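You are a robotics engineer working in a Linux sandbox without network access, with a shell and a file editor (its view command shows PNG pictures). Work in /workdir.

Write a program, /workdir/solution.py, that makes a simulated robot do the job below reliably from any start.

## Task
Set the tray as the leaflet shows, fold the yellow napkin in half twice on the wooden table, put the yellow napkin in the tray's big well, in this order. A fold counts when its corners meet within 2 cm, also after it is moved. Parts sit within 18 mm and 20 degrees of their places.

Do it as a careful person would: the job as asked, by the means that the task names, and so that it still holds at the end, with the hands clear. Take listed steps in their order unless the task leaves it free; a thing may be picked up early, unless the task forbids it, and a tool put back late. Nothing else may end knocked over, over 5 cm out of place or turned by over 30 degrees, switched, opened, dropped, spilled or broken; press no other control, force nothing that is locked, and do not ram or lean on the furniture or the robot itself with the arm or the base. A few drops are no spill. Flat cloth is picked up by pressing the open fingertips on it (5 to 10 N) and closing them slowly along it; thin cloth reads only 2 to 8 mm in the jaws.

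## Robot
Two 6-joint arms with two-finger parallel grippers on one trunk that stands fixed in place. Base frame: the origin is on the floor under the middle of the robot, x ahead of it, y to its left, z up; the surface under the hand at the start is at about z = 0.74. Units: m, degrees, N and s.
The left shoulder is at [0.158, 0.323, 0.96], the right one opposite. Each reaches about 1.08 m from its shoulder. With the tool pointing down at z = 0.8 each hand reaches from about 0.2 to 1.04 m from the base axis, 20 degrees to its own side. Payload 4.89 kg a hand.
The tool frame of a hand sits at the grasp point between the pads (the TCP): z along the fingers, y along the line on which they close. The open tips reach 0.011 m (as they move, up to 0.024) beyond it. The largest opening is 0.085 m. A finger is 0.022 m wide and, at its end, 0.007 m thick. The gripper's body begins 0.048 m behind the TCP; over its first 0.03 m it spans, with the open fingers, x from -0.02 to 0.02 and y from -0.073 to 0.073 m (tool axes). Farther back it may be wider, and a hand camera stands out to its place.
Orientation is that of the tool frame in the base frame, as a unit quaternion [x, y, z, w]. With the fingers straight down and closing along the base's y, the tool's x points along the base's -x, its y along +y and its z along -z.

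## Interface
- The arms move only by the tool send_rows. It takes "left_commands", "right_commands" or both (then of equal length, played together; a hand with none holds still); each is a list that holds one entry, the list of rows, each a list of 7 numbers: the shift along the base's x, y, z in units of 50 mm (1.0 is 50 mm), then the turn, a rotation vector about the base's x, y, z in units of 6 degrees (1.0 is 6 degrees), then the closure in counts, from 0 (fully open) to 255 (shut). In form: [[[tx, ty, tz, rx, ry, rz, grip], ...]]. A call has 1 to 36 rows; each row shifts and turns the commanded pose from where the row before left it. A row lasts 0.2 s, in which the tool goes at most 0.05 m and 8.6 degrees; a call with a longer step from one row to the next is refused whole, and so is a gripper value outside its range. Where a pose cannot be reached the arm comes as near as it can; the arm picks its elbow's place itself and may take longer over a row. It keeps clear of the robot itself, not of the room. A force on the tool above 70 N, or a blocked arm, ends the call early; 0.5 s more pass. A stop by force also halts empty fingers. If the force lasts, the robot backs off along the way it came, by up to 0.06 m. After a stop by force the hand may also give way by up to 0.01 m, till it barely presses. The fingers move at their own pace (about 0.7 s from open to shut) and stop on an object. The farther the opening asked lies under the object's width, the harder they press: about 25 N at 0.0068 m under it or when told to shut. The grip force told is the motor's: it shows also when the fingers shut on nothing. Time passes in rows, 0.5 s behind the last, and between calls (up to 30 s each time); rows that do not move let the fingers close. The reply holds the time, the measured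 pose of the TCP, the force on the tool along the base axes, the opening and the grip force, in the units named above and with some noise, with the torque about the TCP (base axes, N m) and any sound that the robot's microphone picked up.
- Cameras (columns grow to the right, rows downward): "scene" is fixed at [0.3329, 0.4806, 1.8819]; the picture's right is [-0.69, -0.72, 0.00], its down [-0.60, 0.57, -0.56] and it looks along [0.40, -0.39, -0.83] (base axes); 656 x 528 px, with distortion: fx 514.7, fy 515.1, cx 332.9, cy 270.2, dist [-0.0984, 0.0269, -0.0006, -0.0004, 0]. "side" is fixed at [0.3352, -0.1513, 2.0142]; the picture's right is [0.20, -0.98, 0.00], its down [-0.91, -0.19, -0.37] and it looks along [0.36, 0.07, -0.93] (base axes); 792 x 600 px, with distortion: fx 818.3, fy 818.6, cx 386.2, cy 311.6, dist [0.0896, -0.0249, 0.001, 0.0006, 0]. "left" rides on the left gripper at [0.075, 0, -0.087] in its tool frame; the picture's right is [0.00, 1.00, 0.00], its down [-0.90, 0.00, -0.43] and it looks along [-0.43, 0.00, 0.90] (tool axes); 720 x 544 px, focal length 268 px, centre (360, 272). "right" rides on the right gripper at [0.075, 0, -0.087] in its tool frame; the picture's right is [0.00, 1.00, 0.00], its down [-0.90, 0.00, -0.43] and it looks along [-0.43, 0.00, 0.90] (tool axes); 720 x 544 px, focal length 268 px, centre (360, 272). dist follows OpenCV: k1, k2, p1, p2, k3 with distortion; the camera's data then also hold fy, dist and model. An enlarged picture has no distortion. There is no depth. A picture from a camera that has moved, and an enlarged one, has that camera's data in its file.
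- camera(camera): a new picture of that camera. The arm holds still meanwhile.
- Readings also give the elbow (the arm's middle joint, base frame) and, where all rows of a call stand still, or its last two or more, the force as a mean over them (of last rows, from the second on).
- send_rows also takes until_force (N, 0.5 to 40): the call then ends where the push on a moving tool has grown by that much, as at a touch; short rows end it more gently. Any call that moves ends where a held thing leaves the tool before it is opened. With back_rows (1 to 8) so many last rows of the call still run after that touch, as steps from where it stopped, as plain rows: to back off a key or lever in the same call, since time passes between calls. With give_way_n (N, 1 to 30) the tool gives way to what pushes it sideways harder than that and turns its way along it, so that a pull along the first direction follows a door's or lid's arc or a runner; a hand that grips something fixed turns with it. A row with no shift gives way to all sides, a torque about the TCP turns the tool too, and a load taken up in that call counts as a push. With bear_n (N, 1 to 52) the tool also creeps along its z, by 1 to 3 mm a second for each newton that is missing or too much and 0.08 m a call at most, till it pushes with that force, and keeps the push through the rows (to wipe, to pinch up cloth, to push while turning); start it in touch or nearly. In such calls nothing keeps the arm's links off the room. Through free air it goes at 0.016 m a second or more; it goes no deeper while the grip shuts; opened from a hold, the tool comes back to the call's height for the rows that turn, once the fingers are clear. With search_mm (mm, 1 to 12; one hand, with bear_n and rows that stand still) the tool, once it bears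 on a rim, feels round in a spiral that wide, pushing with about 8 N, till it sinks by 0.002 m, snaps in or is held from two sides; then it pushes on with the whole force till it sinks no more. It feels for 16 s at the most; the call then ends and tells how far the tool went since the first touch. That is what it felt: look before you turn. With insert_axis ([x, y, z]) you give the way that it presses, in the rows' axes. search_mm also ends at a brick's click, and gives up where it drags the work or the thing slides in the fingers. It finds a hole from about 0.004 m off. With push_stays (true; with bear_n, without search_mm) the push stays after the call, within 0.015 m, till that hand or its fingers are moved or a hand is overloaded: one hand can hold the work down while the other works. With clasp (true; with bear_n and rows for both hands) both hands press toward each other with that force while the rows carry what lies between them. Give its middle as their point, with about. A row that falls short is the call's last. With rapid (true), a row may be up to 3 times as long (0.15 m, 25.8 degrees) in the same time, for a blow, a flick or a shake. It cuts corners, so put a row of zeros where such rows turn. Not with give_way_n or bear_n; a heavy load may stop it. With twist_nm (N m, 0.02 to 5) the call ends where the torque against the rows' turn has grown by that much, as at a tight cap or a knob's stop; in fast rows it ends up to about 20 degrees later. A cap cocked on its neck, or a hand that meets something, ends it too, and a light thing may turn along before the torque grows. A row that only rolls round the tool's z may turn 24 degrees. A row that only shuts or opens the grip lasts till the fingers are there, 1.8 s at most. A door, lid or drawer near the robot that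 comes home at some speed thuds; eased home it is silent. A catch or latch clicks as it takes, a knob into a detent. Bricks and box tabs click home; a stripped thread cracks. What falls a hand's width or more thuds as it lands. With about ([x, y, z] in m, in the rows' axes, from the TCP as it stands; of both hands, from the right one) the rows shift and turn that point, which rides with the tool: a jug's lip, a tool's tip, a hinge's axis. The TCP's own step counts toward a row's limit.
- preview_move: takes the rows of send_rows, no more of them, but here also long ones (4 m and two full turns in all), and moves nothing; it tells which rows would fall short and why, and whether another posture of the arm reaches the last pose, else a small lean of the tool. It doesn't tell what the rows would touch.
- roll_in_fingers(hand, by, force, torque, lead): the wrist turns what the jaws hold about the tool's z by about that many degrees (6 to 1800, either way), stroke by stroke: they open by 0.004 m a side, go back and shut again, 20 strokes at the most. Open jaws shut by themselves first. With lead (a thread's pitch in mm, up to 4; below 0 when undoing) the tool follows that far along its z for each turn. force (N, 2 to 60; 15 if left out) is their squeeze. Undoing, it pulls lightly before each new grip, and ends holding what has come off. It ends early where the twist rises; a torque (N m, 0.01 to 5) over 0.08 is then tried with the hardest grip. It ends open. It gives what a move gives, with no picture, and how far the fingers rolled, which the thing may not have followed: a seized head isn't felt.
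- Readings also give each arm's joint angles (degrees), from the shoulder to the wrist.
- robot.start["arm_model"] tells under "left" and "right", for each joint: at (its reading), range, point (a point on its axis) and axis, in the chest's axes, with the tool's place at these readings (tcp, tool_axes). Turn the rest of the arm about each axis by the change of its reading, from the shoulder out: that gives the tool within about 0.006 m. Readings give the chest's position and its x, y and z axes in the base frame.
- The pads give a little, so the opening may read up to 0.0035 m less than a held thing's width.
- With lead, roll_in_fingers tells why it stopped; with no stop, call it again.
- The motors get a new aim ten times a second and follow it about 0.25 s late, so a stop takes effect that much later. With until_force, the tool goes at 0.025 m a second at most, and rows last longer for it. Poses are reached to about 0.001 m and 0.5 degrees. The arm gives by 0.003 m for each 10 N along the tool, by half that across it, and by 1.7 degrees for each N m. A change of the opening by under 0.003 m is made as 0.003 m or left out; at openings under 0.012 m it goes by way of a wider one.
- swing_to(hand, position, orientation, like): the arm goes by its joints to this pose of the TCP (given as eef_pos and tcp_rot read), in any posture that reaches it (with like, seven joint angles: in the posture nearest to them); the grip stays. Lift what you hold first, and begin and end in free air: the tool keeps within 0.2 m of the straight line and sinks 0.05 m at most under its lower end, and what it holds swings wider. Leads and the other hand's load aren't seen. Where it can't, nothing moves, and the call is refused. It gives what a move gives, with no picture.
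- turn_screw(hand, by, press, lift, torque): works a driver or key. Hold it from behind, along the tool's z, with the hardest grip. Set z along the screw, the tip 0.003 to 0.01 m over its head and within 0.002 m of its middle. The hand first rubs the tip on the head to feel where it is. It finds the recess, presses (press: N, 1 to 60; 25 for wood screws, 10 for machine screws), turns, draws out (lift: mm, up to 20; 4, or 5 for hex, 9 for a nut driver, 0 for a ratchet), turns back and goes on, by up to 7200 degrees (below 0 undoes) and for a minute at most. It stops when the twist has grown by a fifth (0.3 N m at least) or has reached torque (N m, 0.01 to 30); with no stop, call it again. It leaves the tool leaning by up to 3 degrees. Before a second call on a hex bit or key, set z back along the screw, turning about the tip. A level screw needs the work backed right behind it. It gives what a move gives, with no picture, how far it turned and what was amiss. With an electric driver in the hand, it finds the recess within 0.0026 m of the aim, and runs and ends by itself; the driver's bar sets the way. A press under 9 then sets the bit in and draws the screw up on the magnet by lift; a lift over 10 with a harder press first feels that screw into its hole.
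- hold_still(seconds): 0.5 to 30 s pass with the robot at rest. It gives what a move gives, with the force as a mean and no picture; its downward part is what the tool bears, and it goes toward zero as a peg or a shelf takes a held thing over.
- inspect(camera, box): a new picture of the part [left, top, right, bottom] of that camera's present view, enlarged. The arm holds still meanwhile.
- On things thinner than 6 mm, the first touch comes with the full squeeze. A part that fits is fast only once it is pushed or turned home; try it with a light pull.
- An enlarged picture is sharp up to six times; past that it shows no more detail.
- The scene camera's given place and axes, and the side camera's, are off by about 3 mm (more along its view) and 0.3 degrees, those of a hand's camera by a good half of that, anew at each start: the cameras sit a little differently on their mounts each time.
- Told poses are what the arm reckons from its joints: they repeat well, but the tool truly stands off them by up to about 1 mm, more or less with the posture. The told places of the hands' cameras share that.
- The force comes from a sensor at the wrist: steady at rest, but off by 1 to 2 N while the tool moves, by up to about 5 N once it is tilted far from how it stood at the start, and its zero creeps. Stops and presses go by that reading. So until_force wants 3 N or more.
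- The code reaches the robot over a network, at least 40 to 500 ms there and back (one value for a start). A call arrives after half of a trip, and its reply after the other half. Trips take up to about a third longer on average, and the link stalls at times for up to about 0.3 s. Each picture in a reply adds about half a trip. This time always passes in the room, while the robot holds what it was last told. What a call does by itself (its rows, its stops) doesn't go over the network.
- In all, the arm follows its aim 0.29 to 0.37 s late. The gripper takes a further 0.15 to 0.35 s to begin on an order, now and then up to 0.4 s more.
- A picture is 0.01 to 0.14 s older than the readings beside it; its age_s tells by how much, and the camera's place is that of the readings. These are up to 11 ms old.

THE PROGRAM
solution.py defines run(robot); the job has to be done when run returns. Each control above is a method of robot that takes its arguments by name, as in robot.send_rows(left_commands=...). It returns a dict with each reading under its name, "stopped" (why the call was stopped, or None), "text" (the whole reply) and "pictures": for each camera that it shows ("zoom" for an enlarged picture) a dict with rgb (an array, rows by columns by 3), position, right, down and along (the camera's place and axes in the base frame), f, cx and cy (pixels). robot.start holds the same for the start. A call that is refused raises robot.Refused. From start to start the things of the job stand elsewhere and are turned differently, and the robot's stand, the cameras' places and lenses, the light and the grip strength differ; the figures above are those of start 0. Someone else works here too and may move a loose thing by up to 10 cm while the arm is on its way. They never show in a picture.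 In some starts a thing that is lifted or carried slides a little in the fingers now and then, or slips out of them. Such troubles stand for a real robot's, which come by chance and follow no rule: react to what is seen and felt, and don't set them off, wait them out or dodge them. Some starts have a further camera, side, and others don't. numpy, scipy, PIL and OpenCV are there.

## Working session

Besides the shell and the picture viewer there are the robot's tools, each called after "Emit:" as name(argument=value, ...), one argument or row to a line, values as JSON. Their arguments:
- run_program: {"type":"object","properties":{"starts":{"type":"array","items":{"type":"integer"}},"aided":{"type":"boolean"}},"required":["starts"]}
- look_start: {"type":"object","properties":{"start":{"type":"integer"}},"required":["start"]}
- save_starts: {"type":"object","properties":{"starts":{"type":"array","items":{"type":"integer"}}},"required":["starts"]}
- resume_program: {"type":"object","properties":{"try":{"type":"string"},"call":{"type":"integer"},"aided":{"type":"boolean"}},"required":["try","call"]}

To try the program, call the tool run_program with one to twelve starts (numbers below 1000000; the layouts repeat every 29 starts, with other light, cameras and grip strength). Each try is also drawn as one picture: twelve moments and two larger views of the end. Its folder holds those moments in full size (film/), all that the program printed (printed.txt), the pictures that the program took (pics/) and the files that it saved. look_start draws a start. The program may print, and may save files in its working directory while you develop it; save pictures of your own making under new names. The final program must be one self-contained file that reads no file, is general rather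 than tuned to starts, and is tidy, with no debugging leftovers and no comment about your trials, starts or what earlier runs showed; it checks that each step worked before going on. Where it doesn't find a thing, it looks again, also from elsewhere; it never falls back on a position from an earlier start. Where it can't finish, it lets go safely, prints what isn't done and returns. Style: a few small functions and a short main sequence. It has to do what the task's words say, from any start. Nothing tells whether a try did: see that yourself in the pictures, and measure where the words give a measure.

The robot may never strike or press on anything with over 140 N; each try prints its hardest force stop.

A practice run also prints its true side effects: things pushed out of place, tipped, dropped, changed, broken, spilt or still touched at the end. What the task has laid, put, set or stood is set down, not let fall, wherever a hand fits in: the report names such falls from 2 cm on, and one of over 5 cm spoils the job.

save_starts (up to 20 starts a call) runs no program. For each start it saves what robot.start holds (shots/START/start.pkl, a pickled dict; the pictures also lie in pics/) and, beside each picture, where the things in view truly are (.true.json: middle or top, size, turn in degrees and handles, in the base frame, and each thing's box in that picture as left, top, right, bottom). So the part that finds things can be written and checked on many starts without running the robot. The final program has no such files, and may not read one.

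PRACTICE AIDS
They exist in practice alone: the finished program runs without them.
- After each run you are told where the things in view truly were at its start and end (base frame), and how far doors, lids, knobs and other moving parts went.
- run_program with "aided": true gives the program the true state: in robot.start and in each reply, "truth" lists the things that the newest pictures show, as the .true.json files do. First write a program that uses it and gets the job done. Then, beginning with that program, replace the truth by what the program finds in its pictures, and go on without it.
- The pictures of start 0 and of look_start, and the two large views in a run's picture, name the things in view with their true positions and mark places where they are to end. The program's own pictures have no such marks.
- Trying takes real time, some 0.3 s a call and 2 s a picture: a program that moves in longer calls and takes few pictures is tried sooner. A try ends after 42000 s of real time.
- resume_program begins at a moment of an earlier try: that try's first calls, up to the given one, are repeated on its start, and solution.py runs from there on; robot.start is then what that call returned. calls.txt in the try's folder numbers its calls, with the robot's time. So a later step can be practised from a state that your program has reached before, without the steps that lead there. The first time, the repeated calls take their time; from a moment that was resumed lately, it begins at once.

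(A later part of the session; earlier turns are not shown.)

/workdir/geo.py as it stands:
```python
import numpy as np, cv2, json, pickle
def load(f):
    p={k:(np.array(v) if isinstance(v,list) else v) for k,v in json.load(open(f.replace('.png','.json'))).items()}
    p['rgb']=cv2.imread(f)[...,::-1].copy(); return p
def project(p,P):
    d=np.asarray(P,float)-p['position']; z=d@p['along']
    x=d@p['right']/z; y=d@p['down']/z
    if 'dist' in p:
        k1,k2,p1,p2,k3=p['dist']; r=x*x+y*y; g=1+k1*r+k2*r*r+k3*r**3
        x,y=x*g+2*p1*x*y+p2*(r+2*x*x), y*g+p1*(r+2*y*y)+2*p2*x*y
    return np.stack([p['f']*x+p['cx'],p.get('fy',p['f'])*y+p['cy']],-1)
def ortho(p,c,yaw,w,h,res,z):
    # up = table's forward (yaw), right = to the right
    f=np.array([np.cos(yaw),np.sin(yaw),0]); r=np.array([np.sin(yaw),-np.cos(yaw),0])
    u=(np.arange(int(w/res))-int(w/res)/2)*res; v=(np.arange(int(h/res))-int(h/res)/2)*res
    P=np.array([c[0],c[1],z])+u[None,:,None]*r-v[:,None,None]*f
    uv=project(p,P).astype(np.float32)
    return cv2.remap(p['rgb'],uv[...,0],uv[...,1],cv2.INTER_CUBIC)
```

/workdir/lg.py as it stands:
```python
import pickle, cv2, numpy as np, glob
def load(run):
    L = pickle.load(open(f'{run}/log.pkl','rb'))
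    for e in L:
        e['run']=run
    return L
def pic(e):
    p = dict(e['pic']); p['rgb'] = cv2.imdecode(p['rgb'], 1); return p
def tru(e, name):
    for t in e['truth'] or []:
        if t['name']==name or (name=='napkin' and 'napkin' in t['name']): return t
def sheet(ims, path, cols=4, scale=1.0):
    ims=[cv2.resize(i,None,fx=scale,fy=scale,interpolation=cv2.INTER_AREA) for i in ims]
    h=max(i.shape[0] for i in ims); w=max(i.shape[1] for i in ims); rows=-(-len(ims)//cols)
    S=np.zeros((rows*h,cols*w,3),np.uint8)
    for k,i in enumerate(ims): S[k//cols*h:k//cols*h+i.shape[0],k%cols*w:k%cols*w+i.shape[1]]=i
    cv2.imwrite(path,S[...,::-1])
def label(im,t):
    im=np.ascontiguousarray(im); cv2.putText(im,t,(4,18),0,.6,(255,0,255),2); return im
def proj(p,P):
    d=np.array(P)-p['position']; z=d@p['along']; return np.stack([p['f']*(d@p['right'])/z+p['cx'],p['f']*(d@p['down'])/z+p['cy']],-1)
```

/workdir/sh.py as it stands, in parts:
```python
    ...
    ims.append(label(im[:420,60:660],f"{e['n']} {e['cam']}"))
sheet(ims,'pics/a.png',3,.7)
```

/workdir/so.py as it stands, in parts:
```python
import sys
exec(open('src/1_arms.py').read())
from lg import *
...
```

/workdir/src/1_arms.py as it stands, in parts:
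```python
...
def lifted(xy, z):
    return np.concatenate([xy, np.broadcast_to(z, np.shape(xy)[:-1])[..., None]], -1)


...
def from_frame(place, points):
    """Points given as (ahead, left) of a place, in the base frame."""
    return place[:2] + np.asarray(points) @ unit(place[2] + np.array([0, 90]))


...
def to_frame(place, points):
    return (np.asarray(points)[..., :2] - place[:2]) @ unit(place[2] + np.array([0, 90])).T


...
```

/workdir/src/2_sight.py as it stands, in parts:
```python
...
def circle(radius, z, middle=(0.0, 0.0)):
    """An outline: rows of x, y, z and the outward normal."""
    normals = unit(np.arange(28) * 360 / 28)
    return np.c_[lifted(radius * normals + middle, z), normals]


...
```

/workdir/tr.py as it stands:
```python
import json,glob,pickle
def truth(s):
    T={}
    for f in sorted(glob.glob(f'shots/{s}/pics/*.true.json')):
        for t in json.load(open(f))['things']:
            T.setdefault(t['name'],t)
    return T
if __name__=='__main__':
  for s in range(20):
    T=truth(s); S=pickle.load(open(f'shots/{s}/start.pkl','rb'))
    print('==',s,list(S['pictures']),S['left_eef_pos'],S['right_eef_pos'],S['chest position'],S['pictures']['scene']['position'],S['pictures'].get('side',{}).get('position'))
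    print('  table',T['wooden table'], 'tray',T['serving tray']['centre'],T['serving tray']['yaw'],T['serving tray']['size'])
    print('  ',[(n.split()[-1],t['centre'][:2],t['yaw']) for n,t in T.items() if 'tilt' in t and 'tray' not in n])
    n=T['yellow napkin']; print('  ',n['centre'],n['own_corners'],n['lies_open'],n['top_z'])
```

Emit:
run_program(
  starts=[0,1,2,3,4,5,6,9,11,12,16,18],
  aided=true,
)

```text
start 0: the program ran to its end; ended at 820 s after 392 calls; force stops 0; side effects: none; picture: runs/026_start0/film.png
truly, at the start (base frame, m): small saucer middle [0.862, 0.045, 0.745], turned 106.0 degrees; small pudding glass middle [0.929, 0.396, 0.774], turned 19.0 degrees; crumb pot middle [0.743, 0.264, 0.757], turned -49.0 degrees; spoon rest middle [0.832, 0.219, 0.746], turned -71.0 degrees; crumb pot lid middle [0.679, 0.119, 0.753], turned -175.0 degrees; red sundae spoon middle [0.897, 0.249, 0.746], turned -88.0 degrees; yellow napkin middle [0.794, -0.132, 0.757], its own corners [[0.835, -0.115, 0.741], [0.862, -0.163, 0.75], [0.75, -0.274, 0.741], [0.737, -0.022, 0.742]], 34% lying open; wooden table top [0.898, -0.095, 0.74], turned -90.0 degrees; tray's big well top [0.753, -0.42, 0.745], turned -90.0 degrees; serving tray middle [0.825, -0.42, 0.749], turned -90.0 degrees
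truly, at the end (base frame, m): small saucer middle [0.955, -0.369, 0.749], turned 75.0 degrees; small pudding glass middle [0.956, -0.369, 0.783], turned -39.0 degrees; crumb pot middle [0.956, -0.469, 0.762], turned -83.0 degrees; spoon rest middle [0.891, -0.419, 0.751], turned -90.0 degrees; crumb pot lid middle [0.956, -0.468, 0.787], turned 145.0 degrees; red sundae spoon middle [0.891, -0.437, 0.76], turned -90.0 degrees; yellow napkin middle [0.806, -0.114, 0.742], its own corners [[0.67, 0.058, 0.746], [0.861, -0.028, 0.741], [0.953, -0.287, 0.741], [0.641, -0.248, 0.742]], 90% lying open; wooden table top [0.898, -0.095, 0.74], turned -90.0 degrees; tray's big well top [0.753, -0.42, 0.745], turned -90.0 degrees; serving tray middle [0.825, -0.42, 0.749], turned -90.0 degrees; tray leaflet middle [1.037, 0.015, 0.873], turned -89.0 degrees
Trying again: the napkin's right corner does not lie flat
Trying again: the napkin's right corner does not lie flat
Trying again: the napkin's right corner does not lie flat
Trying again: the napkin's right corner does not lie flat
Trying again: the napkin's right corner does not lie flat
Not done: the napkin could not be folded

start 1: the program ran to its end; ended at 947 s after 419 calls; force stops 0; side effects: none; picture: runs/026_start1/film.png
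truly, at the start (base frame, m): small saucer middle [0.914, 0.32, 0.745], turned -106.0 degrees; small pudding glass middle [0.668, 0.121, 0.774], turned 122.0 degrees; crumb pot middle [0.743, 0.37, 0.757], turned 34.0 degrees; spoon rest middle [0.812, 0.078, 0.746], turned 12.0 degrees; crumb pot lid middle [0.68, 0.235, 0.753], turned -93.0 degrees; red sundae spoon middle [0.913, 0.188, 0.746], turned 97.0 degrees; yellow napkin middle [0.808, -0.136, 0.756], its own corners [[0.845, -0.095, 0.741], [0.893, -0.173, 0.759], [0.813, -0.254, 0.741], [0.716, -0.037, 0.741]], 34% lying open; wooden table top [0.897, -0.095, 0.74], turned -90.0 degrees; tray's big well top [0.753, -0.42, 0.745], turned -90.0 degrees; serving tray middle [0.825, -0.42, 0.749], turned -90.0 degrees
truly, at the end (base frame, m): small saucer middle [0.955, -0.369, 0.749], turned 149.0 degrees; small pudding glass middle [0.955, -0.368, 0.783], turned 80.0 degrees; crumb pot middle [0.954, -0.471, 0.762], turned -55.0 degrees; spoon rest middle [0.89, -0.419, 0.751], turned -90.0 degrees; crumb pot lid middle [0.954, -0.47, 0.787], turned -138.0 degrees; red sundae spoon middle [0.891, -0.429, 0.76], turned -90.0 degrees; yellow napkin middle [0.947, 0.314, 0.743], its own corners [[0.835, 0.303, 0.743], [0.854, 0.337, 0.743], [0.848, 0.33, 0.741], [0.833, 0.314, 0.742]], 27% lying open; wooden table top [0.897, -0.095, 0.74], turned -90.0 degrees; tray's big well top [0.753, -0.42, 0.745], turned -90.0 degrees; serving tray middle [0.825, -0.42, 0.749], turned -90.0 degrees; tray leaflet middle [1.078, -0.037, 0.873], turned -90.0 degrees
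Trying again: the napkin's right corner does not lie flat
Trying again: the napkin has moved
Trying again: the napkin's edge was not caught
Trying again: the napkin's edge was not caught
Trying again: the napkin's edge was not caught
Not done: the napkin could not be folded

start 2: the program ran to its end; ended at 275 s after 147 calls; force stops 0; side effects: none; picture: runs/026_start2/film.png
truly, at the start (base frame, m): small saucer middle [0.946, 0.329, 0.745], turned -56.0 degrees; small pudding glass middle [0.715, 0.175, 0.774], turned -84.0 degrees; crumb pot middle [0.691, 0.293, 0.757], turned 150.0 degrees; spoon rest middle [0.882, 0.16, 0.746], turned 17.0 degrees; crumb pot lid middle [0.931, -0.068, 0.753], turned 144.0 degrees; red sundae spoon middle [0.787, 0.42, 0.746], turned 141.0 degrees; yellow napkin middle [0.754, -0.027, 0.754], its own corners [[0.792, -0.011, 0.741], [0.832, -0.076, 0.748], [0.721, -0.175, 0.741], [0.665, 0.084, 0.742]], 39% lying open; wooden table top [0.897, -0.045, 0.74], turned -90.0 degrees; tray's big well top [0.753, -0.37, 0.745], turned -90.0 degrees; serving tray middle [0.825, -0.37, 0.749], turned -90.0 degrees
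truly, at the end (base frame, m): small saucer middle [0.913, -0.344, 0.749], turned -164.0 degrees; small pudding glass middle [0.912, -0.344, 0.783], turned -153.0 degrees; crumb pot middle [0.908, -0.442, 0.762], turned 131.0 degrees; spoon rest middle [0.889, 0.11, 0.758], turned -14.0 degrees; crumb pot lid middle [0.931, -0.068, 0.753], turned 144.0 degrees; red sundae spoon middle [0.787, 0.42, 0.746], turned 141.0 degrees; yellow napkin middle [0.754, -0.027, 0.754], its own corners [[0.792, -0.011, 0.741], [0.832, -0.076, 0.748], [0.721, -0.175, 0.741], [0.665, 0.084, 0.742]], 39% lying open; wooden table top [0.897, -0.045, 0.74], turned -90.0 degrees; tray's big well top [0.719, -0.364, 0.745], turned -98.0 degrees; serving tray middle [0.791, -0.374, 0.749], turned -98.0 degrees
Not done: stopped in row 2 (right hand): the arm was blocked (forearm on something outside); the commanded pose is now the measured one

start 3: the program ran to its end; ended at 497 s after 217 calls; force stops 0; side effects: none; picture: runs/026_start3/film.png
truly, at the start (base frame, m): small saucer middle [0.73, -0.432, 0.745], turned 133.0 degrees; small pudding glass middle [0.66, -0.305, 0.774], turned -24.0 degrees; crumb pot middle [0.832, -0.166, 0.757], turned 35.0 degrees; spoon rest middle [0.767, -0.337, 0.746], turned 125.0 degrees; crumb pot lid middle [0.992, -0.219, 0.753], turned -2.0 degrees; red sundae spoon middle [0.909, -0.345, 0.746], turned 11.0 degrees; yellow napkin middle [0.563, -0.476, 0.755], its own corners [[0.618, -0.477, 0.741], [0.591, -0.556, 0.752], [0.496, -0.557, 0.741], [0.567, -0.34, 0.741]], 36% lying open; wooden table top [0.674, -0.595, 0.74], turned -135.0 degrees; tray's big well top [0.342, -0.723, 0.745], turned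 -135.0 degrees; serving tray middle [0.393, -0.774, 0.749], turned -135.0 degrees; tray leaflet middle [0.842, -0.678, 0.873], turned -135.0 degrees
truly, at the end (base frame, m): small saucer middle [0.515, -0.835, 0.749], turned 85.0 degrees; small pudding glass middle [0.515, -0.836, 0.783], turned -84.0 degrees; crumb pot middle [0.445, -0.904, 0.762], turned -70.0 degrees; spoon rest middle [0.437, -0.822, 0.751], turned 44.0 degrees; crumb pot lid middle [0.444, -0.904, 0.787], turned -62.0 degrees; red sundae spoon middle [0.419, -0.834, 0.76], turned -135.0 degrees; yellow napkin middle [0.715, -0.267, 0.742], its own corners [[0.553, -0.324, 0.741], [0.553, -0.322, 0.745], [0.776, -0.105, 0.741], [0.768, -0.101, 0.741]], 51% lying open; wooden table top [0.674, -0.595, 0.74], turned -135.0 degrees; tray's big well top [0.342, -0.723, 0.745], turned -135.0 degrees; tray leaflet middle [0.842, -0.678, 0.873], turned -135.0 degrees
Trying again: the napkin has moved
Trying again: the napkin has moved
Trying again: the napkin has moved
Trying again: the napkin has moved
Trying again: the napkin has moved
Trying again: the napkin has moved
Trying again: the napkin has moved
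Trying again: the napkin has moved
Trying again: the napkin has moved
Not done: the napkin could not be folded

start 4: the program ran to its end; ended at 647 s after 345 calls; force stops 0; side effects: none; picture: runs/026_start4/film.png
truly, at the start (base frame, m): small saucer middle [0.75, 0.114, 0.745], turned 153.0 degrees; small pudding glass middle [0.817, 0.305, 0.774], turned -179.0 degrees; crumb pot middle [0.672, 0.355, 0.757], turned -62.0 degrees; spoon rest middle [0.747, 0.244, 0.746], turned 94.0 degrees; crumb pot lid middle [0.909, 0.115, 0.753], turned -86.0 degrees; red sundae spoon middle [0.955, 0.341, 0.746], turned 177.0 degrees; yellow napkin middle [0.818, -0.127, 0.756], its own corners [[0.832, -0.088, 0.741], [0.908, -0.124, 0.743], [0.854, -0.219, 0.741], [0.683, -0.064, 0.741]], 36% lying open; wooden table top [0.897, -0.095, 0.74], turned -90.0 degrees; tray's big well top [0.753, -0.42, 0.745], turned -90.0 degrees; serving tray middle [0.825, -0.42, 0.749], turned -90.0 degrees
truly, at the end (base frame, m): small saucer middle [0.957, -0.367, 0.749], turned 110.0 degrees; small pudding glass middle [0.958, -0.367, 0.783], turned 136.0 degrees; crumb pot middle [0.957, -0.469, 0.762], turned -91.0 degrees; spoon rest middle [0.892, -0.42, 0.751], turned 90.0 degrees; crumb pot lid middle [0.957, -0.469, 0.787], turned -135.0 degrees; red sundae spoon middle [0.892, -0.431, 0.76], turned -90.0 degrees; yellow napkin middle [0.926, 0.221, 0.744], its own corners [[0.854, 0.137, 0.742], [0.812, 0.131, 0.741], [0.814, 0.187, 0.742], [0.988, 0.277, 0.745]], 34% lying open; wooden table top [0.897, -0.095, 0.74], turned -90.0 degrees; tray's big well top [0.753, -0.42, 0.745], turned -90.0 degrees; serving tray middle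 [0.825, -0.42, 0.749], turned -90.0 degrees; tray leaflet middle [1.084, -0.044, 0.873], turned -87.0 degrees
Not done: the napkin could not be folded

start 5: the program ran to its end; ended at 619 s after 291 calls; force stops 0; side effects: none; picture: runs/026_start5/film.png
truly, at the start (base frame, m): small saucer middle [0.874, 0.205, 0.745], turned -111.0 degrees; small pudding glass middle [0.651, 0.191, 0.774], turned -84.0 degrees; crumb pot middle [0.789, 0.183, 0.757], turned -177.0 degrees; spoon rest middle [0.766, 0.277, 0.746], turned 109.0 degrees; crumb pot lid middle [0.732, 0.364, 0.753], turned 156.0 degrees; red sundae spoon middle [0.894, 0.352, 0.746], turned -5.0 degrees; yellow napkin middle [0.789, -0.007, 0.756], its own corners [[0.818, 0.016, 0.741], [0.867, -0.052, 0.751], [0.776, -0.154, 0.741], [0.714, 0.084, 0.742]], 33% lying open; wooden table top [0.897, 0.005, 0.74], turned -90.0 degrees; tray's big well top [0.753, -0.32, 0.745], turned -90.0 degrees; serving tray middle [0.825, -0.32, 0.749], turned -90.0 degrees
truly, at the end (base frame, m): small saucer middle [0.949, -0.273, 0.749], turned 174.0 degrees; small pudding glass middle [0.949, -0.274, 0.783], turned -115.0 degrees; crumb pot middle [0.955, -0.37, 0.762], turned 167.0 degrees; spoon rest middle [0.889, -0.321, 0.751], turned 90.0 degrees; crumb pot lid middle [0.955, -0.37, 0.787], turned 99.0 degrees; red sundae spoon middle [0.889, -0.341, 0.76], turned -90.0 degrees; yellow napkin middle [0.749, -0.322, 0.748], its own corners [[0.677, -0.258, 0.748], [0.671, -0.235, 0.747], [0.67, -0.232, 0.746], [0.683, -0.261, 0.751]], 28% lying open; wooden table top [0.897, 0.005, 0.74], turned -90.0 degrees; tray's big well top [0.753, -0.32, 0.745],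 turned -90.0 degrees; serving tray middle [0.825, -0.32, 0.749], turned -90.0 degrees; tray leaflet middle [1.038, 0.038, 0.873], turned -91.0 degrees

start 6: the program ran to its end; ended at 683 s after 362 calls; force stops 0; side effects: none; picture: runs/026_start6/film.png
truly, at the start (base frame, m): small saucer middle [0.924, 0.141, 0.745], turned -120.0 degrees; small pudding glass middle [0.734, 0.465, 0.774], turned 126.0 degrees; crumb pot middle [0.808, 0.187, 0.757], turned -132.0 degrees; spoon rest middle [0.697, 0.236, 0.746], turned -160.0 degrees; crumb pot lid middle [0.877, 0.315, 0.753], turned 57.0 degrees; red sundae spoon middle [0.891, 0.39, 0.746], turned 173.0 degrees; yellow napkin middle [0.755, -0.022, 0.755], its own corners [[0.803, 0.015, 0.741], [0.829, -0.047, 0.758], [0.757, -0.164, 0.741], [0.655, 0.074, 0.741]], 35% lying open; wooden table top [0.897, 0.005, 0.74], turned -90.0 degrees; tray's big well top [0.753, -0.32, 0.745], turned -90.0 degrees; serving tray middle [0.825, -0.32, 0.749], turned -90.0 degrees
truly, at the end (base frame, m): small saucer middle [0.957, -0.269, 0.749], turned -150.0 degrees; small pudding glass middle [0.958, -0.269, 0.783], turned 66.0 degrees; crumb pot middle [0.957, -0.369, 0.762], turned -162.0 degrees; spoon rest middle [0.893, -0.32, 0.751], turned 90.0 degrees; crumb pot lid middle [0.956, -0.37, 0.787], turned -3.0 degrees; red sundae spoon middle [0.895, -0.334, 0.76], turned -90.0 degrees; yellow napkin middle [0.826, 0.352, 0.745], its own corners [[0.75, 0.266, 0.745], [0.706, 0.275, 0.741], [0.719, 0.368, 0.741], [0.869, 0.369, 0.752]], 34% lying open; wooden table top [0.897, 0.005, 0.74], turned -90.0 degrees; tray's big well top [0.753, -0.32, 0.745], turned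 -90.0 degrees; serving tray middle [0.825, -0.32, 0.749], turned -90.0 degrees
Not done: the napkin could not be folded

start 9: the program ran to its end; ended at 526 s after 288 calls; force stops 1, the hardest at 87 N; side effects: none; picture: runs/026_start9/film.png
truly, at the start (base frame, m): small saucer middle [0.923, 0.101, 0.745], turned 91.0 degrees; small pudding glass middle [0.66, 0.156, 0.774], turned -62.0 degrees; crumb pot middle [0.764, 0.287, 0.757], turned -110.0 degrees; spoon rest middle [0.815, 0.181, 0.746], turned -115.0 degrees; crumb pot lid middle [0.913, 0.234, 0.753], turned -170.0 degrees; red sundae spoon middle [1.028, 0.399, 0.746], turned 73.0 degrees; yellow napkin middle [0.777, -0.093, 0.756], its own corners [[0.81, -0.051, 0.741], [0.849, -0.118, 0.751], [0.801, -0.212, 0.741], [0.685, -0.005, 0.741]], 33% lying open; wooden table top [0.897, -0.045, 0.74], turned -90.0 degrees; tray's big well top [0.753, -0.37, 0.745], turned -90.0 degrees; serving tray middle [0.825, -0.37, 0.749], turned -90.0 degrees
truly, at the end (base frame, m): small saucer middle [0.955, -0.319, 0.749], turned 61.0 degrees; small pudding glass middle [0.955, -0.318, 0.783], turned -106.0 degrees; crumb pot middle [0.955, -0.418, 0.762], turned -139.0 degrees; spoon rest middle [0.891, -0.369, 0.751], turned -90.0 degrees; crumb pot lid middle [0.956, -0.417, 0.787], turned 145.0 degrees; red sundae spoon middle [0.891, -0.388, 0.76], turned -90.0 degrees; yellow napkin middle [0.901, 0.216, 0.743], its own corners [[0.818, 0.129, 0.747], [0.808, 0.161, 0.741], [0.846, 0.147, 0.745], [0.837, 0.129, 0.742]], 30% lying open; wooden table top [0.897, -0.045, 0.74], turned -90.0 degrees; tray's big well top [0.753, -0.37, 0.745], turned -90.0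 degrees; serving tray middle [0.825, -0.37, 0.749], turned -90.0 degrees; tray leaflet middle [1.089, 0.025, 0.873], turned -90.0 degrees
Trying again: stopped in row 19 (left hand): the force on the tool passed its limit at 87 N (the readings are from after the stop) (hand on the other arm); the commanded pose is now the measured one
Not done: the arm fell short

start 11: the program ran to its end; ended at 730 s after 327 calls; force stops 0; side effects: none; picture: runs/026_start11/film.png
truly, at the start (base frame, m): small saucer middle [0.855, 0.151, 0.745], turned 163.0 degrees; small pudding glass middle [0.66, 0.266, 0.774], turned -67.0 degrees; crumb pot middle [0.889, 0.403, 0.757], turned 5.0 degrees; spoon rest middle [1.082, 0.323, 0.746], turned -3.0 degrees; crumb pot lid middle [0.772, 0.3, 0.753], turned 92.0 degrees; red sundae spoon middle [0.687, 0.386, 0.746], turned -160.0 degrees; yellow napkin middle [0.772, 0.051, 0.754], its own corners [[0.803, 0.065, 0.741], [0.85, 0.01, 0.745], [0.754, -0.043, 0.74], [0.691, 0.164, 0.741]], 34% lying open; wooden table top [0.898, 0.005, 0.74], turned -90.0 degrees; tray's big well top [0.753, -0.32, 0.745], turned -90.0 degrees; serving tray middle [0.825, -0.32, 0.749], turned -90.0 degrees
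truly, at the end (base frame, m): small saucer middle [0.956, -0.267, 0.749], turned 148.0 degrees; small pudding glass middle [0.957, -0.267, 0.783], turned -98.0 degrees; crumb pot middle [0.955, -0.368, 0.762], turned -40.0 degrees; spoon rest middle [0.891, -0.318, 0.751], turned 90.0 degrees; crumb pot lid middle [0.955, -0.367, 0.787], turned 31.0 degrees; red sundae spoon middle [0.89, -0.334, 0.76], turned -91.0 degrees; yellow napkin middle [0.75, -0.315, 0.748], its own corners [[0.678, -0.238, 0.749], [0.674, -0.239, 0.749], [0.673, -0.235, 0.749], [0.682, -0.245, 0.75]], 27% lying open; wooden table top [0.898, 0.005, 0.74], turned -90.0 degrees; tray's big well top [0.753, -0.32, 0.745], turned -90.0 degrees; serving tray middle [0.825, -0.32, 0.749], turned -90.0 degrees

start 12: the program ran to its end; ended at 592 s after 278 calls; force stops 0; side effects: none; picture: runs/026_start12/film.png
truly, at the start (base frame, m): small saucer middle [0.761, -0.484, 0.745], turned -138.0 degrees; small pudding glass middle [0.712, -0.399, 0.774], turned -130.0 degrees; crumb pot middle [0.755, -0.281, 0.757], turned -117.0 degrees; spoon rest middle [0.821, -0.417, 0.746], turned 95.0 degrees; crumb pot lid middle [0.877, -0.145, 0.753], turned 86.0 degrees; red sundae spoon middle [0.928, -0.292, 0.746], turned -48.0 degrees; yellow napkin middle [0.558, -0.528, 0.755], its own corners [[0.601, -0.534, 0.741], [0.56, -0.623, 0.748], [0.444, -0.577, 0.741], [0.589, -0.396, 0.741]], 37% lying open; wooden table top [0.674, -0.595, 0.74], turned -135.0 degrees; tray's big well top [0.342, -0.723, 0.745], turned -135.0 degrees; serving tray middle [0.393, -0.774, 0.749], turned -135.0 degrees
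truly, at the end (base frame, m): small saucer middle [0.518, -0.829, 0.749], turned 176.0 degrees; small pudding glass middle [0.517, -0.829, 0.783], turned -176.0 degrees; crumb pot middle [0.445, -0.904, 0.762], turned 152.0 degrees; spoon rest middle [0.437, -0.823, 0.751], turned 45.0 degrees; crumb pot lid middle [0.444, -0.904, 0.787], turned 26.0 degrees; red sundae spoon middle [0.421, -0.836, 0.76], turned -135.0 degrees; yellow napkin middle [0.539, -0.521, 0.747], its own corners [[0.384, -0.535, 0.741], [0.591, -0.487, 0.74], [0.597, -0.515, 0.756], [0.429, -0.539, 0.742]], 35% lying open; wooden table top [0.674, -0.595, 0.74], turned -135.0 degrees; tray's big well top [0.342, -0.723, 0.745], turned -135.0 degrees; serving tray middle [0.393, -0.774, 0.749], turned -135.0 degrees; tray leaflet middle [0.85, -0.663, 0.873], turned -131.0 degrees
Trying again: the napkin has moved
Trying again: the napkin's right corner does not lie flat
Trying again: the arm fell short
Trying again: the arm fell short
Not done: the napkin could not be folded

start 16: the program ran to its end; ended at 569 s after 282 calls; force stops 1, the hardest at 74 N; side effects: none; picture: runs/026_start16/film.png
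truly, at the start (base frame, m): small saucer middle [0.932, -0.002, 0.745], turned -115.0 degrees; small pudding glass middle [0.711, 0.145, 0.774], turned 123.0 degrees; crumb pot middle [0.71, 0.339, 0.757], turned 111.0 degrees; spoon rest middle [0.749, 0.238, 0.746], turned -95.0 degrees; crumb pot lid middle [0.827, 0.103, 0.753], turned -100.0 degrees; red sundae spoon middle [0.996, 0.339, 0.746], turned 3.0 degrees; yellow napkin middle [0.754, -0.061, 0.755], its own corners [[0.782, -0.036, 0.741], [0.846, -0.092, 0.761], [0.741, -0.16, 0.742], [0.677, 0.041, 0.746]], 36% lying open; wooden table top [0.898, -0.095, 0.74], turned -90.0 degrees; tray's big well top [0.753, -0.42, 0.745], turned -90.0 degrees; serving tray middle [0.825, -0.42, 0.749], turned -90.0 degrees
truly, at the end (base frame, m): small saucer middle [0.956, -0.375, 0.749], turned -145.0 degrees; small pudding glass middle [0.956, -0.376, 0.783], turned 77.0 degrees; crumb pot middle [0.957, -0.474, 0.762], turned 88.0 degrees; spoon rest middle [0.893, -0.423, 0.751], turned -90.0 degrees; crumb pot lid middle [0.957, -0.475, 0.787], turned -129.0 degrees; red sundae spoon middle [0.893, -0.443, 0.76], turned -90.0 degrees; yellow napkin middle [0.856, 0.173, 0.744], its own corners [[0.914, 0.088, 0.743], [0.91, 0.075, 0.742], [0.908, 0.08, 0.741], [0.852, 0.181, 0.743]], 26% lying open; wooden table top [0.898, -0.095, 0.74], turned -90.0 degrees; tray's big well top [0.753, -0.42, 0.745], turned -90.0 degrees; tray leaflet middle [1.089, -0.025, 0.873], turned -90.0 degrees
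Trying again: the arm fell short
Not done: stopped in row 1 (left hand): the force on the tool passed its limit at 74 N (the readings are from after the stop) (hand on the other arm); the commanded pose is now the measured one

start 18: the program ran to its end; ended at 335 s after 174 calls; force stops 0; side effects: none; picture: runs/026_start18/film.png
truly, at the start (base frame, m): small saucer middle [0.725, -0.439, 0.745], turned 110.0 degrees; small pudding glass middle [0.668, -0.271, 0.774], turned -52.0 degrees; crumb pot middle [0.945, -0.251, 0.757], turned 146.0 degrees; spoon rest middle [0.861, -0.292, 0.746], turned -54.0 degrees; crumb pot lid middle [0.794, -0.34, 0.753], turned -59.0 degrees; red sundae spoon middle [1.009, -0.395, 0.746], turned -149.0 degrees; yellow napkin middle [0.54, -0.515, 0.758], its own corners [[0.575, -0.52, 0.741], [0.569, -0.601, 0.768], [0.479, -0.566, 0.741], [0.556, -0.389, 0.744]], 30% lying open; wooden table top [0.674, -0.595, 0.74], turned -135.0 degrees; tray's big well top [0.342, -0.723, 0.745], turned -135.0 degrees; serving tray middle [0.393, -0.774, 0.749], turned -135.0 degrees; tray leaflet middle [0.865, -0.676, 0.873], turned -136.0 degrees
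truly, at the end (base frame, m): small saucer middle [0.517, -0.83, 0.749], turned 65.0 degrees; small pudding glass middle [0.516, -0.83, 0.783], turned -111.0 degrees; crumb pot middle [0.448, -0.903, 0.762], turned 57.0 degrees; spoon rest middle [0.438, -0.821, 0.751], turned -135.0 degrees; crumb pot lid middle [0.447, -0.903, 0.787], turned -103.0 degrees; red sundae spoon middle [0.422, -0.832, 0.76], turned -135.0 degrees; yellow napkin middle [0.793, -0.412, 0.743], its own corners [[0.784, -0.525, 0.741], [0.606, -0.52, 0.741], [0.691, -0.223, 0.741], [0.991, -0.314, 0.748]], 87% lying open; wooden table top [0.674, -0.595, 0.74], turned -135.0 degrees; tray's big well top [0.342, -0.723, 0.745], turned -135.0 degrees; tray leaflet middle [0.865, -0.676, 0.873], turned -136.0 degrees
Not done: the napkin was not found
```

```bash
cd /workdir && cat > nt.sh <<'E'
#!/bin/sh
# napkin trace: run, first lines
sed -n '/workplace/,$p' runs/$1/trace.txt | grep -v '\] scoop' | sed 's/look_at_napkin/look/; s/, /,/g; s/ top .*//; s/^\[\([0-9]*\) [0-9.]*\]/\1/' | cut -c1-150 | head -${2:-18}
E
chmod +x nt.sh; for s in 11 5 3 0 1; do echo == $s; ./nt.sh 026_start$s $([ $s = 11 -o $s = 5 ] && echo 30 || echo 17); done
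```

```text
== 11
229 workplace [-2,20,0] [ 0.6011  0.0277 -0.0126]
231 look C [[200,58,1],[247,3,5],[151,-50,0],[88,157,1]] 03:149 12:110 01:72 32:216 02:119 13:221
231 steps_done 0 [144,46,-23] size [196. 199.] fill 0.79
231 corners [86,157,-112]:1.00 [254,111,160]:0.68 [42,10,2]:0.63 [197,133,-114]:0.63 [51,-2,-38]:0.63 [154,-73,56]:0.68
237 slide ['left'] [98,129,-24] [348,330,-24]
243 look C [[266,104,1],[243,41,1],[79,220,1],[358,360,4]] 03:271 12:242 01:67 32:312 02:219 13:339
243 steps_done 0 [273,189,27] size [304. 245.] fill 0.75
243 corners [360,361,-154]:0.96 [84,219,-57]:0.99 [254,34,42]:0.67
252 slide ['left','right'] [222,290,-63] [-24,20,0]
256 corner_by left [-16,176] 
257 corner_by right [-14,-136] C [[256,115,1],[232,-36,1],[-12,-136,-19],[-19,171,-18]] 03:281 12:265 01:153 32:307 02:368 13:326
262 held right C [[256,115,1],[232,-36,1],[-25,-135,7],[-26,168,7]] 03:287 12:276 01:153 32:303 02:376 13:330
265 corner_by left [17,180] 
266 corner_by right [16,-127] C [[15,178,5],[18,-127,1],[135,-134,79],[133,169,80]] 03:140 12:141 01:305 32:303 02:343 13:327
273 look C [[13,180,3],[18,-127,1],[17,-132,1],[17,176,3]] 03:6 12:5 01:307 32:308 02:312 13:303
273 steps_done 1 [92,27,1] size [153. 311.] fill 0.96
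282 slide ['left','right'] [92,27,1] [132,20,90]
286 corner_by left [-22,100] 
287 corner_by right [-25,-59] C [[-22,-57,3],[286,-56,1],[291,-56,1],[-18,-53,3]] 03:6 12:5 01:308 32:309 02:313 13:304
292 held right C [[-22,-56,7],[286,-56,1],[290,-56,1],[-18,-51,6]] 03:6 12:4 01:308 32:308 02:312 13:304
295 corner_by left [16,107] 
296 corner_by right [8,-50] C [[136,-54,74],[17,-51,4],[11,-50,4],[139,-49,69]] 03:8 12:6 01:138 32:144 02:143 13:138
303 look C [[12,-49,4],[16,-51,3],[11,-51,3],[17,-45,5]] 03:6 12:5 01:5 32:9 02:2 13:6
303 steps_done 2 [90,30,1] size [155. 156.] fill 0.97
310 slide ['right'] [90,30,1] [51,20,0]
312 corner_by right [-25,-63] C [[-25,-59,-1],[-20,-60,-2],[-25,-60,-4],[-20,-54,2]] 03:8 12:5 01:5 32:10 02:3 13:7
317 held right C [[-28,-57,8],[-23,-59,5],[-26,-60,6],[-22,-53,7]] 03:7 12:3 01:6 32:8 02:4 13:6
327 look C [[76,-245,9],[72,-246,9],[71,-242,9],[80,-252,10]] 03:8 12:4 01:4 32:13 02:6 13:10
327 steps_done 3 [151,-321,-1] size [165. 164.] fill 0.97
327 real 3122
== 5
185 workplace [-2,20,0] [0.6004 0.0319 0.0531]
188 look C [[216,5,1],[265,-63,11],[175,-165,1],[112,72,2]] 03:124 12:137 01:84 32:246 02:175 13:205
188 steps_done 0 [173,-36,-22] size [193. 238.] fill 0.72
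188 corners [112,74,-108]:1.00 [175,-167,66]:0.83 [278,-68,103]:0.71 [231,79,-140]:0.65
195 slide ['left'] [125,47,-28] [332,330,-28]
199 look C [[261,94,1],[276,26,8],[109,154,1],[334,362,12]] 03:278 12:211 01:70 32:307 02:164 13:341
199 steps_done 0 [289,195,-44] size [230. 304.] fill 0.65
199 corners [110,151,-31]:0.98 [341,363,-145]:0.81 [234,27,-8]:0.88
205 slide ['left'] [139,158,-20] [183,-45,-20]
207 look C [[265,49,1],[306,-11,8],[165,-70,1],[147,234,6]] 03:220 12:153 01:73 32:306 02:155 13:293
207 steps_done 0 [239,88,3] size [179. 305.] fill 0.79
207 corners [146,237,-87]:0.99 [165,-72,9]:0.91 [266,-29,13]:0.68 [333,30,95]:0.62
216 slide ['left','right'] [156,83,3] [-24,20,0]
220 corner_by left [-20,174] 
221 corner_by right [-7,-132] C [[231,62,1],[223,-17,10],[-9,-133,-26],[-20,174,-9]] 03:275 12:262 01:80 32:308 02:311 13:310
226 held right C [[230,62,1],[224,-17,10],[-34,-127,10],[-24,172,7]] 03:277 12:281 01:80 32:299 02:325 13:312
229 corner_by left [13,168] 
230 corner_by right [34,-139] C [[18,168,1],[34,-139,1],[132,-126,88],[135,171,78]] 03:140 12:132 01:307 32:297 02:327 13:335
237 look C [[18,169,1],[25,-140,1],[20,-137,1],[26,169,3]] 03:8 12:6 01:309 32:306 02:306 13:309
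237 steps_done 1 [99,14,1] size [160. 320.] fill 0.95
246 slide ['left','right'] [99,14,1] [136,21,90]
250 corner_by left [-25,96] 
251 corner_by right [-17,-65] C [[-18,-59,-4],[293,-53,1],[290,-58,1],[-18,-52,2]] 03:9 12:6 01:311 32:308 02:308 13:311
256 held right C [[-20,-57,4],[293,-53,1],[290,-58,1],[-19,-49,4]] 03:8 12:6 01:313 32:309 02:310 13:312
259 corner_by left [-12,104] 
260 corner_by right [-10,-51] C [[137,-57,72],[-21,-51,-14],[-20,-51,-18],[139,-49,70]] 03:8 12:4 01:180 32:182 02:181 13:181
267 look C [[-6,-47,4],[-21,-52,-14],[-20,-52,-19],[-3,-41,6]] 03:7 12:5 01:24 32:32 02:27 13:29
267 steps_done 2 [61,27,0] size [162. 164.] fill 0.93
274 slide ['right'] [61,27,0] [54,20,0]
276 corner_by right [-20,-55] C [[-11,-53,3],[-26,-58,-15],[-25,-58,-20],[-9,-47,6]] 03:7 12:5 01:24 32:32 02:27 13:29
== 3
106 workplace [-3,270,0] [ 6.519000e-01 -1.974000e-01  3.147314e+02]
108 look C [[172,50,1],[210,-25,12],[144,-93,1],[39,109,1]] 03:146 12:96 01:84 32:228 02:146 13:218
108 steps_done 0 [103,2,-12] size [220. 222.] fill 0.75
108 corners [37,108,-105]:0.96 [-15,10,70]:0.62 [0,33,90]:0.71 [152,-124,75]:0.67 [10,-37,1]:0.70
114 slide ['right'] [53,82,51] [317,345,51]
122 look C [[247,120,2],[214,1,1],[85,220,1],[325,378,5]] 03:270 12:255 01:124 32:288 02:191 13:393
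122 steps_done 0 [256,202,34] size [311. 284.] fill 0.72
122 corners [213,-1,35]:0.97 [328,378,-147]:0.84 [60,238,-65]:0.65
128 slide ['right'] [218,28,35] [197,-45,35]
136 look C [[256,66,1],[194,-68,1],[32,202,1],[309,345,3]] 03:284 12:315 01:148 32:311 02:262 13:429
136 steps_done 0 [242,137,28] size [308. 307.] fill 0.77
136 corners [309,343,-153]:0.97 [33,198,-60]:0.96 [194,-68,34]:0.92 [319,28,85]:0.81
145 slide ['left','right'] [114,65,31] [-25,270,0]
149 corner_by left [15,427] 
150 corner_by right [10,117] C [[221,117,1],[-20,117,-20],[-22,429,-8],[287,412,2]] 03:303 12:312 01:242 32:310 02:396 13:427
155 held right C [[221,117,1],[-31,120,8],[-26,427,7],[287,412,2]] 03:303 12:308 01:253 32:314 02:397 13:433
158 corner_by left [12,421] 
== 0
196 workplace [-2,100,0] [ 0.6002  0.0011 -0.0389]
199 look C [[234,-15,1],[261,-63,10],[149,-174,1],[135,77,2]] 03:135 12:158 01:56 32:252 02:180 13:189
199 steps_done 0 [168,-38,-35] size [184. 239.] fill 0.74
199 corners [149,-172,56]:0.95 [133,81,-116]:0.99 [309,15,156]:0.81
206 slide ['left'] [143,52,-34] [332,435,-34]
212 look C [[297,193,1],[302,159,21],[78,289,1],[338,460,3]] 03:270 12:259 01:40 32:311 02:239 13:304
212 steps_done 0 [279,273,34] size [306. 265.] fill 0.65
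212 corners [79,286,-48]:0.97 [339,462,-153]:0.97 [266,119,20]:0.77
221 slide ['left','right'] [209,374,-56] [-24,100,0]
225 corner_by left [-10,257] 
226 RETRY the napkin's right corner does not lie flat
232 look C [[247,194,1],[219,69,1],[-14,-53,-21],[-16,253,-22]] 03:270 12:264 01:128 32:306 02:360 13:299
232 steps_done 0 [132,111,0] size [300. 324.] fill 0.82
232 corners [-8,-52,3]:0.93 [279,20,86]:0.61
238 slide ['left'] [12,-30,-44] [108,-180,-44]
245 look C [[157,219,10],[218,23,1],[83,-210,1],[-10,35,-87]] 03:266 12:269 01:205 32:276 02:435 13:245
245 steps_done 0 [116,17,35] size [310. 342.] fill 0.79
== 1
177 workplace [-2,100,0] [ 0.602   0.0041 -0.0856]
180 look C [[241,0,1],[288,-79,19],[208,-159,1],[112,58,1]] 03:141 12:115 01:93 32:238 02:162 13:224
180 steps_done 0 [184,-44,-12] size [212. 198.] fill 0.77
180 corners [114,60,-112]:0.99 [242,-139,90]:0.61 [294,35,170]:0.63
187 slide ['left'] [125,32,-36] [317,285,-36]
193 look C [[295,36,1],[273,-87,1],[64,144,1],[317,318,1]] 03:283 12:311 01:125 32:307 02:254 13:407
193 steps_done 0 [283,114,37] size [308. 296.] fill 0.76
193 corners [276,-84,48]:0.94 [322,320,-142]:0.97 [106,86,-48]:0.65 [166,22,-46]:0.86 [194,231,-55]:0.65 [371,166,-178]:0.68 [151,32,37]:0.63
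202 slide ['left','right'] [214,203,-43] [-24,100,0]
206 corner_by left [0,251] 
207 corner_by right [-16,-63] C [[226,95,1],[209,-104,1],[-12,-39,-87],[-17,256,-18]] 03:292 12:246 01:200 32:303 02:287 13:426
212 held right C [[226,96,1],[209,-104,1],[-17,-53,-62],[-29,245,8]] 03:296 12:240 01:201 32:306 02:292 13:423
215 corner_by left [42,190] 
216 RETRY the napkin's right corner does not lie flat
225 look C [[45,192,1],[156,-92,1],[172,-50,1],[157,248,7]] 03:126 12:45 01:305 32:299 02:273 13:340
225 steps_done 0 [138,77,5] size [179. 335.] fill 0.75
225 corners [149,-101,25]:0.83 [239,-76,96]:0.81 [214,244,-178]:0.72 [44,194,-76]:0.84
```

```bash
cd /workdir && ./nt.sh 026_start3 24 | tail -6; for s in 4 6 9 12 16 18; do echo == $s; ./nt.sh 026_start$s 40 | grep -v steps_done.0 | head -$([ $s = 9 -o $s = 16 ] && echo 20 || echo 11); done; cat > so2.py <<'E'
import sys
exec(open('src/1_arms.py').read())
from lg import *
from tr import truth
import geo
ims=[]; res=.0024
for a in sys.argv[2:]:
    s,ns=a.split(':'); s=int(s); L={e['n']:e for e in load(f'runs/{sys.argv[1]}_start{s}')}
    t=truth(s%29)['serving tray']; tr=np.array([*t['centre'][:2],t['yaw']+90]); T=np.array([*from_frame(tr,[-.223,.325]),tr[2]])
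    for n in ns.split(','):
        e=L[int(n)]
        p=pic(e); G=np.stack(np.meshgrid(np.arange(.47,-.06,-res),np.arange(.5,-.24,-res),indexing='ij'),-1)
        uv=geo.project({k:np.array(v) if isinstance(v,list) else v for k,v in p.items()},lifted(from_frame(T,G),.743)).astype(np.float32); im=cv2.remap(p['rgb'],uv[...,0],uv[...,1],cv2.INTER_LINEAR); t=tru(e,'napkin')
        if t and 'own_corners' in t:
            for k,c in enumerate(t['own_corners']):
                u,v=to_frame(T,c); xy=(int((.5-v)/res),int((.47-u)/res)); cv2.circle(im,xy,3,(255,0,0),1); cv2.putText(im,str(k),(xy[0]+5,xy[1]),0,.45,(255,0,0),1)
        ims.append(label(im,f"{s}:{n}"))
sheet(ims,'pics/a.png',4,1)
E
```

```text
166 look C [[18,111,1],[16,112,5],[18,423,1],[9,420,1]] 03:310 12:311 01:4 32:9 02:313 13:308
166 steps_done 0 [75,267,0] size [182. 323.] fill 0.87
166 corners [164,101,86]:0.80 [161,429,-173]:0.85 [8,421,-90]:0.99 [13,108,-2]:0.89 [-3,171,91]:0.61 [-1,279,89]:0.70
169 MOVED C [[18,111,1],[16,112,5],[18,423,1],[9,420,1]] 03:310 12:311 01:4 32:9 02:313 13:308
169 RETRY the napkin has moved
172 look C [[18,111,1],[16,112,5],[18,423,1],[9,420,1]] 03:310 12:311 01:4 32:9 02:313 13:308
== 4
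185 workplace [0,100,0] [ 0.6001  0.0023 -0.2063]
188 look C [[232,10,1],[308,-26,3],[254,-121,1],[83,34,1]] 03:151 12:109 01:84 32:231 02:133 13:233
188 corners [83,33,-82]:0.97 [304,-95,103]:0.60 [217,49,-176]:0.63 [112,-116,18]:0.60
195 slide ['left'] [107,15,-38] [257,345,-38]
201 look C [[296,112,2],[296,-20,1],[43,163,1],[253,382,1]] 03:273 12:312 01:132 32:303 02:258 13:404
201 corners [44,162,-39]:0.97 [254,387,-127]:0.97 [297,-19,56]:0.94 [366,91,93]:0.65
210 slide ['left','right'] [149,274,-43] [-22,100,0]
214 corner_by left [-15,255] 
215 corner_by right [-13,-56] C [[250,139,1],[290,-50,1],[-15,-51,-17],[-16,254,0]] 03:290 12:306 01:193 32:305 02:327 13:431
220 held right C [[250,139,1],[290,-50,1],[-22,-51,7],[-16,253,5]] 03:289 12:312 01:193 32:304 02:332 13:431
223 corner_by left [-4,253] 
== 6
199 workplace [-2,20,0] [0.5988 0.0365 0.1459]
202 look C [[202,-1,1],[229,-63,18],[157,-180,1],[54,58,1]] 03:159 12:138 01:69 32:259 02:185 13:213
202 corners [57,57,-103]:0.99 [162,-179,41]:0.66 [258,26,163]:0.72
209 slide ['left'] [72,31,-31] [332,255,-31]
215 look C [[254,42,7],[266,-26,13],[70,162,1],[332,284,2]] 03:254 12:271 01:69 32:289 02:220 13:317
215 corners [233,-49,23]:0.98 [68,159,-56]:0.99 [332,286,-130]:0.84 [185,50,67]:0.61
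221 slide ['left'] [244,-21,-28] [227,-135,-28]
227 look C [[268,-44,4],[251,-133,5],[55,103,1],[344,220,1]] 03:275 12:306 01:91 32:312 02:258 13:365
227 corners [53,101,-62]:0.99 [218,-157,30]:0.86 [345,220,-160]:0.91 [327,-93,78]:0.81
236 slide ['left','right'] [199,160,-68] [-24,20,0]
240 corner_by left [-13,181] 
== 9
196 workplace [-2,40,0] [ 0.5988 -0.0047  0.1414]
198 look C [[209,-6,1],[249,-73,11],[201,-167,1],[84,40,1]] 03:133 12:106 01:78 32:237 02:161 13:199
198 corners [81,43,-104]:0.99 [200,-165,77]:0.82 [205,51,-106]:0.60
205 slide ['left'] [96,17,-35] [332,255,-35]
211 look C [[270,26,1],[230,-93,1],[66,158,1],[344,283,1]] 03:267 12:299 01:126 32:305 02:243 13:393
211 corners [67,153,-61]:0.95 [233,-98,37]:0.94 [348,276,-153]:0.77
220 slide ['left','right'] [150,27,34] [-24,40,0]
224 corner_by left [0,187] 
225 corner_by right [-18,-101] C [[206,-35,1],[-20,-99,-13],[-23,192,-10],[284,202,2]] 03:250 12:291 01:236 32:307 02:323 13:429
230 held right C [[206,-35,1],[-23,-100,7],[-24,195,6],[284,202,2]] 03:250 12:295 01:239 32:308 02:325 13:431
233 corner_by left [-10,193] 
234 corner_by right [-9,-110] C [[-17,-108,-9],[136,-100,77],[133,194,76],[-15,203,-12]] 03:311 12:294 01:176 32:172 02:348 13:350
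241 look C [[-17,-106,-18],[-5,-104,2],[-7,195,4],[-16,203,-14]] 03:309 12:299 01:23 32:22 02:302 13:308
241 steps_done 1 [58,45,0] size [168. 318.] fill 0.89
250 slide ['left','right'] [58,45,0] [135,41,90]
254 corner_by left [-22,110] 
255 corner_by right [-21,-46] C [[290,-43,1],[287,-23,4],[-15,-26,-1],[-19,-42,-10]] 03:309 12:302 01:20 32:19 02:304 13:308
260 held right C [[290,-43,1],[286,-23,4],[-18,-22,4],[-23,-41,6]] 03:313 12:304 01:20 32:20 02:308 13:311
263 corner_by left [-18,107] 
264 corner_by right [-8,-56] C [[-16,-51,0],[-13,-19,-22],[140,-22,67],[138,-41,74]] 03:171 12:177 01:39 32:20 02:173 13:179
== 12
106 workplace [0,280,-1] [ 6.520000e-01 -1.939000e-01  3.144474e+02]
108 look C [[204,3,1],[238,-89,8],[123,-138,1],[98,92,1]] 03:139 12:125 01:98 32:232 02:163 13:229
108 corners [94,92,-115]:1.00 [234,66,-145]:0.66 [238,-94,74]:0.64
114 slide ['right'] [105,64,45] [317,345,45]
128 look C [[292,92,1],[253,-27,1],[61,215,1],[323,376,1]] 03:285 12:309 01:126 32:306 02:261 13:409
128 corners [59,209,-55]:0.92 [325,373,-144]:0.88 [251,-33,41]:1.00 [361,102,85]:0.69
137 slide ['left','right'] [155,88,38] [-22,280,-1]
141 corner_by left [-17,436] 
142 corner_by right [-12,129] C [[290,118,1],[-17,131,-8],[-13,435,-9],[294,427,1]] 03:309 12:304 01:308 32:307 02:439 13:429
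147 held right C [[290,118,1],[-19,131,5],[-14,435,4],[294,427,1]] 03:309 12:305 01:310 32:308 02:440 13:431
150 corner_by left [-3,431] 
== 16
150 workplace [0,100,0] [ 0.6016 -0.001  -0.1206]
152 look C [[181,66,1],[245,10,21],[140,-58,2],[75,142,6]] 03:130 12:127 01:87 32:211 02:131 13:216
152 corners [73,142,-113]:1.00 [193,139,-147]:0.64
159 slide ['left'] [85,114,-33] [347,330,-33]
165 look C [[227,118,1],[187,26,1],[85,239,1],[365,365,9]] 03:283 12:237 01:101 32:307 02:187 13:383
165 corners [186,26,13]:0.97 [86,238,-57]:0.99 [370,367,-158]:0.91 [392,284,-76]:0.63
174 slide ['left','right'] [228,302,-66] [-22,100,0]
178 corner_by left [-18,253] 
179 corner_by right [-7,-59] C [[206,94,1],[241,-32,1],[-11,-56,-19],[-19,253,-6]] 03:276 12:254 01:131 32:309 02:265 13:386
184 held right C [[206,94,1],[241,-32,1],[-25,-53,7],[-20,251,7]] 03:276 12:267 01:131 32:304 02:274 13:385
187 corner_by left [15,252] 
188 corner_by right [27,-57] C [[17,252,1],[23,-56,1],[136,-52,81],[137,253,75]] 03:141 12:138 01:308 32:305 02:337 13:337
195 look C [[17,252,1],[23,-56,1],[22,-54,1],[25,252,5]] 03:9 12:2 01:308 32:306 02:306 13:308
195 steps_done 1 [97,99,1] size [158. 313.] fill 0.96
204 slide ['left','right'] [97,99,1] [135,100,90]
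208 corner_by left [-20,180] 
209 corner_by right [-23,19] C [[-18,25,-3],[290,23,1],[288,22,1],[-20,33,2]] 03:10 12:2 01:308 32:308 02:306 13:310
214 held right C [[-20,27,6],[290,23,1],[288,22,1],[-21,36,6]] 03:9 12:2 01:310 32:309 02:308 13:311
217 corner_by left [0,168] 
218 corner_by right [15,18] C [[139,27,74],[15,19,2],[13,21,2],[140,36,73]] 03:9 12:3 01:144 32:146 02:145 13:145
== 18
128 workplace [0,280,-1] [ 6.531000e-01 -1.962000e-01  3.147341e+02]
130 look C [[169,-7,1],[221,-70,28],[132,-107,1],[64,74,4]] 03:132 12:100 01:86 32:193 02:106 13:214
130 corners [60,73,-113]:0.94 [121,-124,13]:0.60 [192,61,-126]:0.77 [134,40,155]:0.68 [17,-20,-25]:0.76 [248,25,151]:0.73
136 slide ['right'] [71,45,45] [288,360,45]
144 look C [[289,105,1],[195,-17,1],[32,234,1],[294,392,7]] 03:287 12:298 01:154 32:306 02:287 13:420
144 corners [194,-17,35]:0.94 [295,394,-144]:0.97 [30,232,-58]:0.89 [358,81,96]:0.70
150 slide ['right'] [290,364,50] [318,405,50]
174 TROUBLE the napkin was not found
174 real 1063
```

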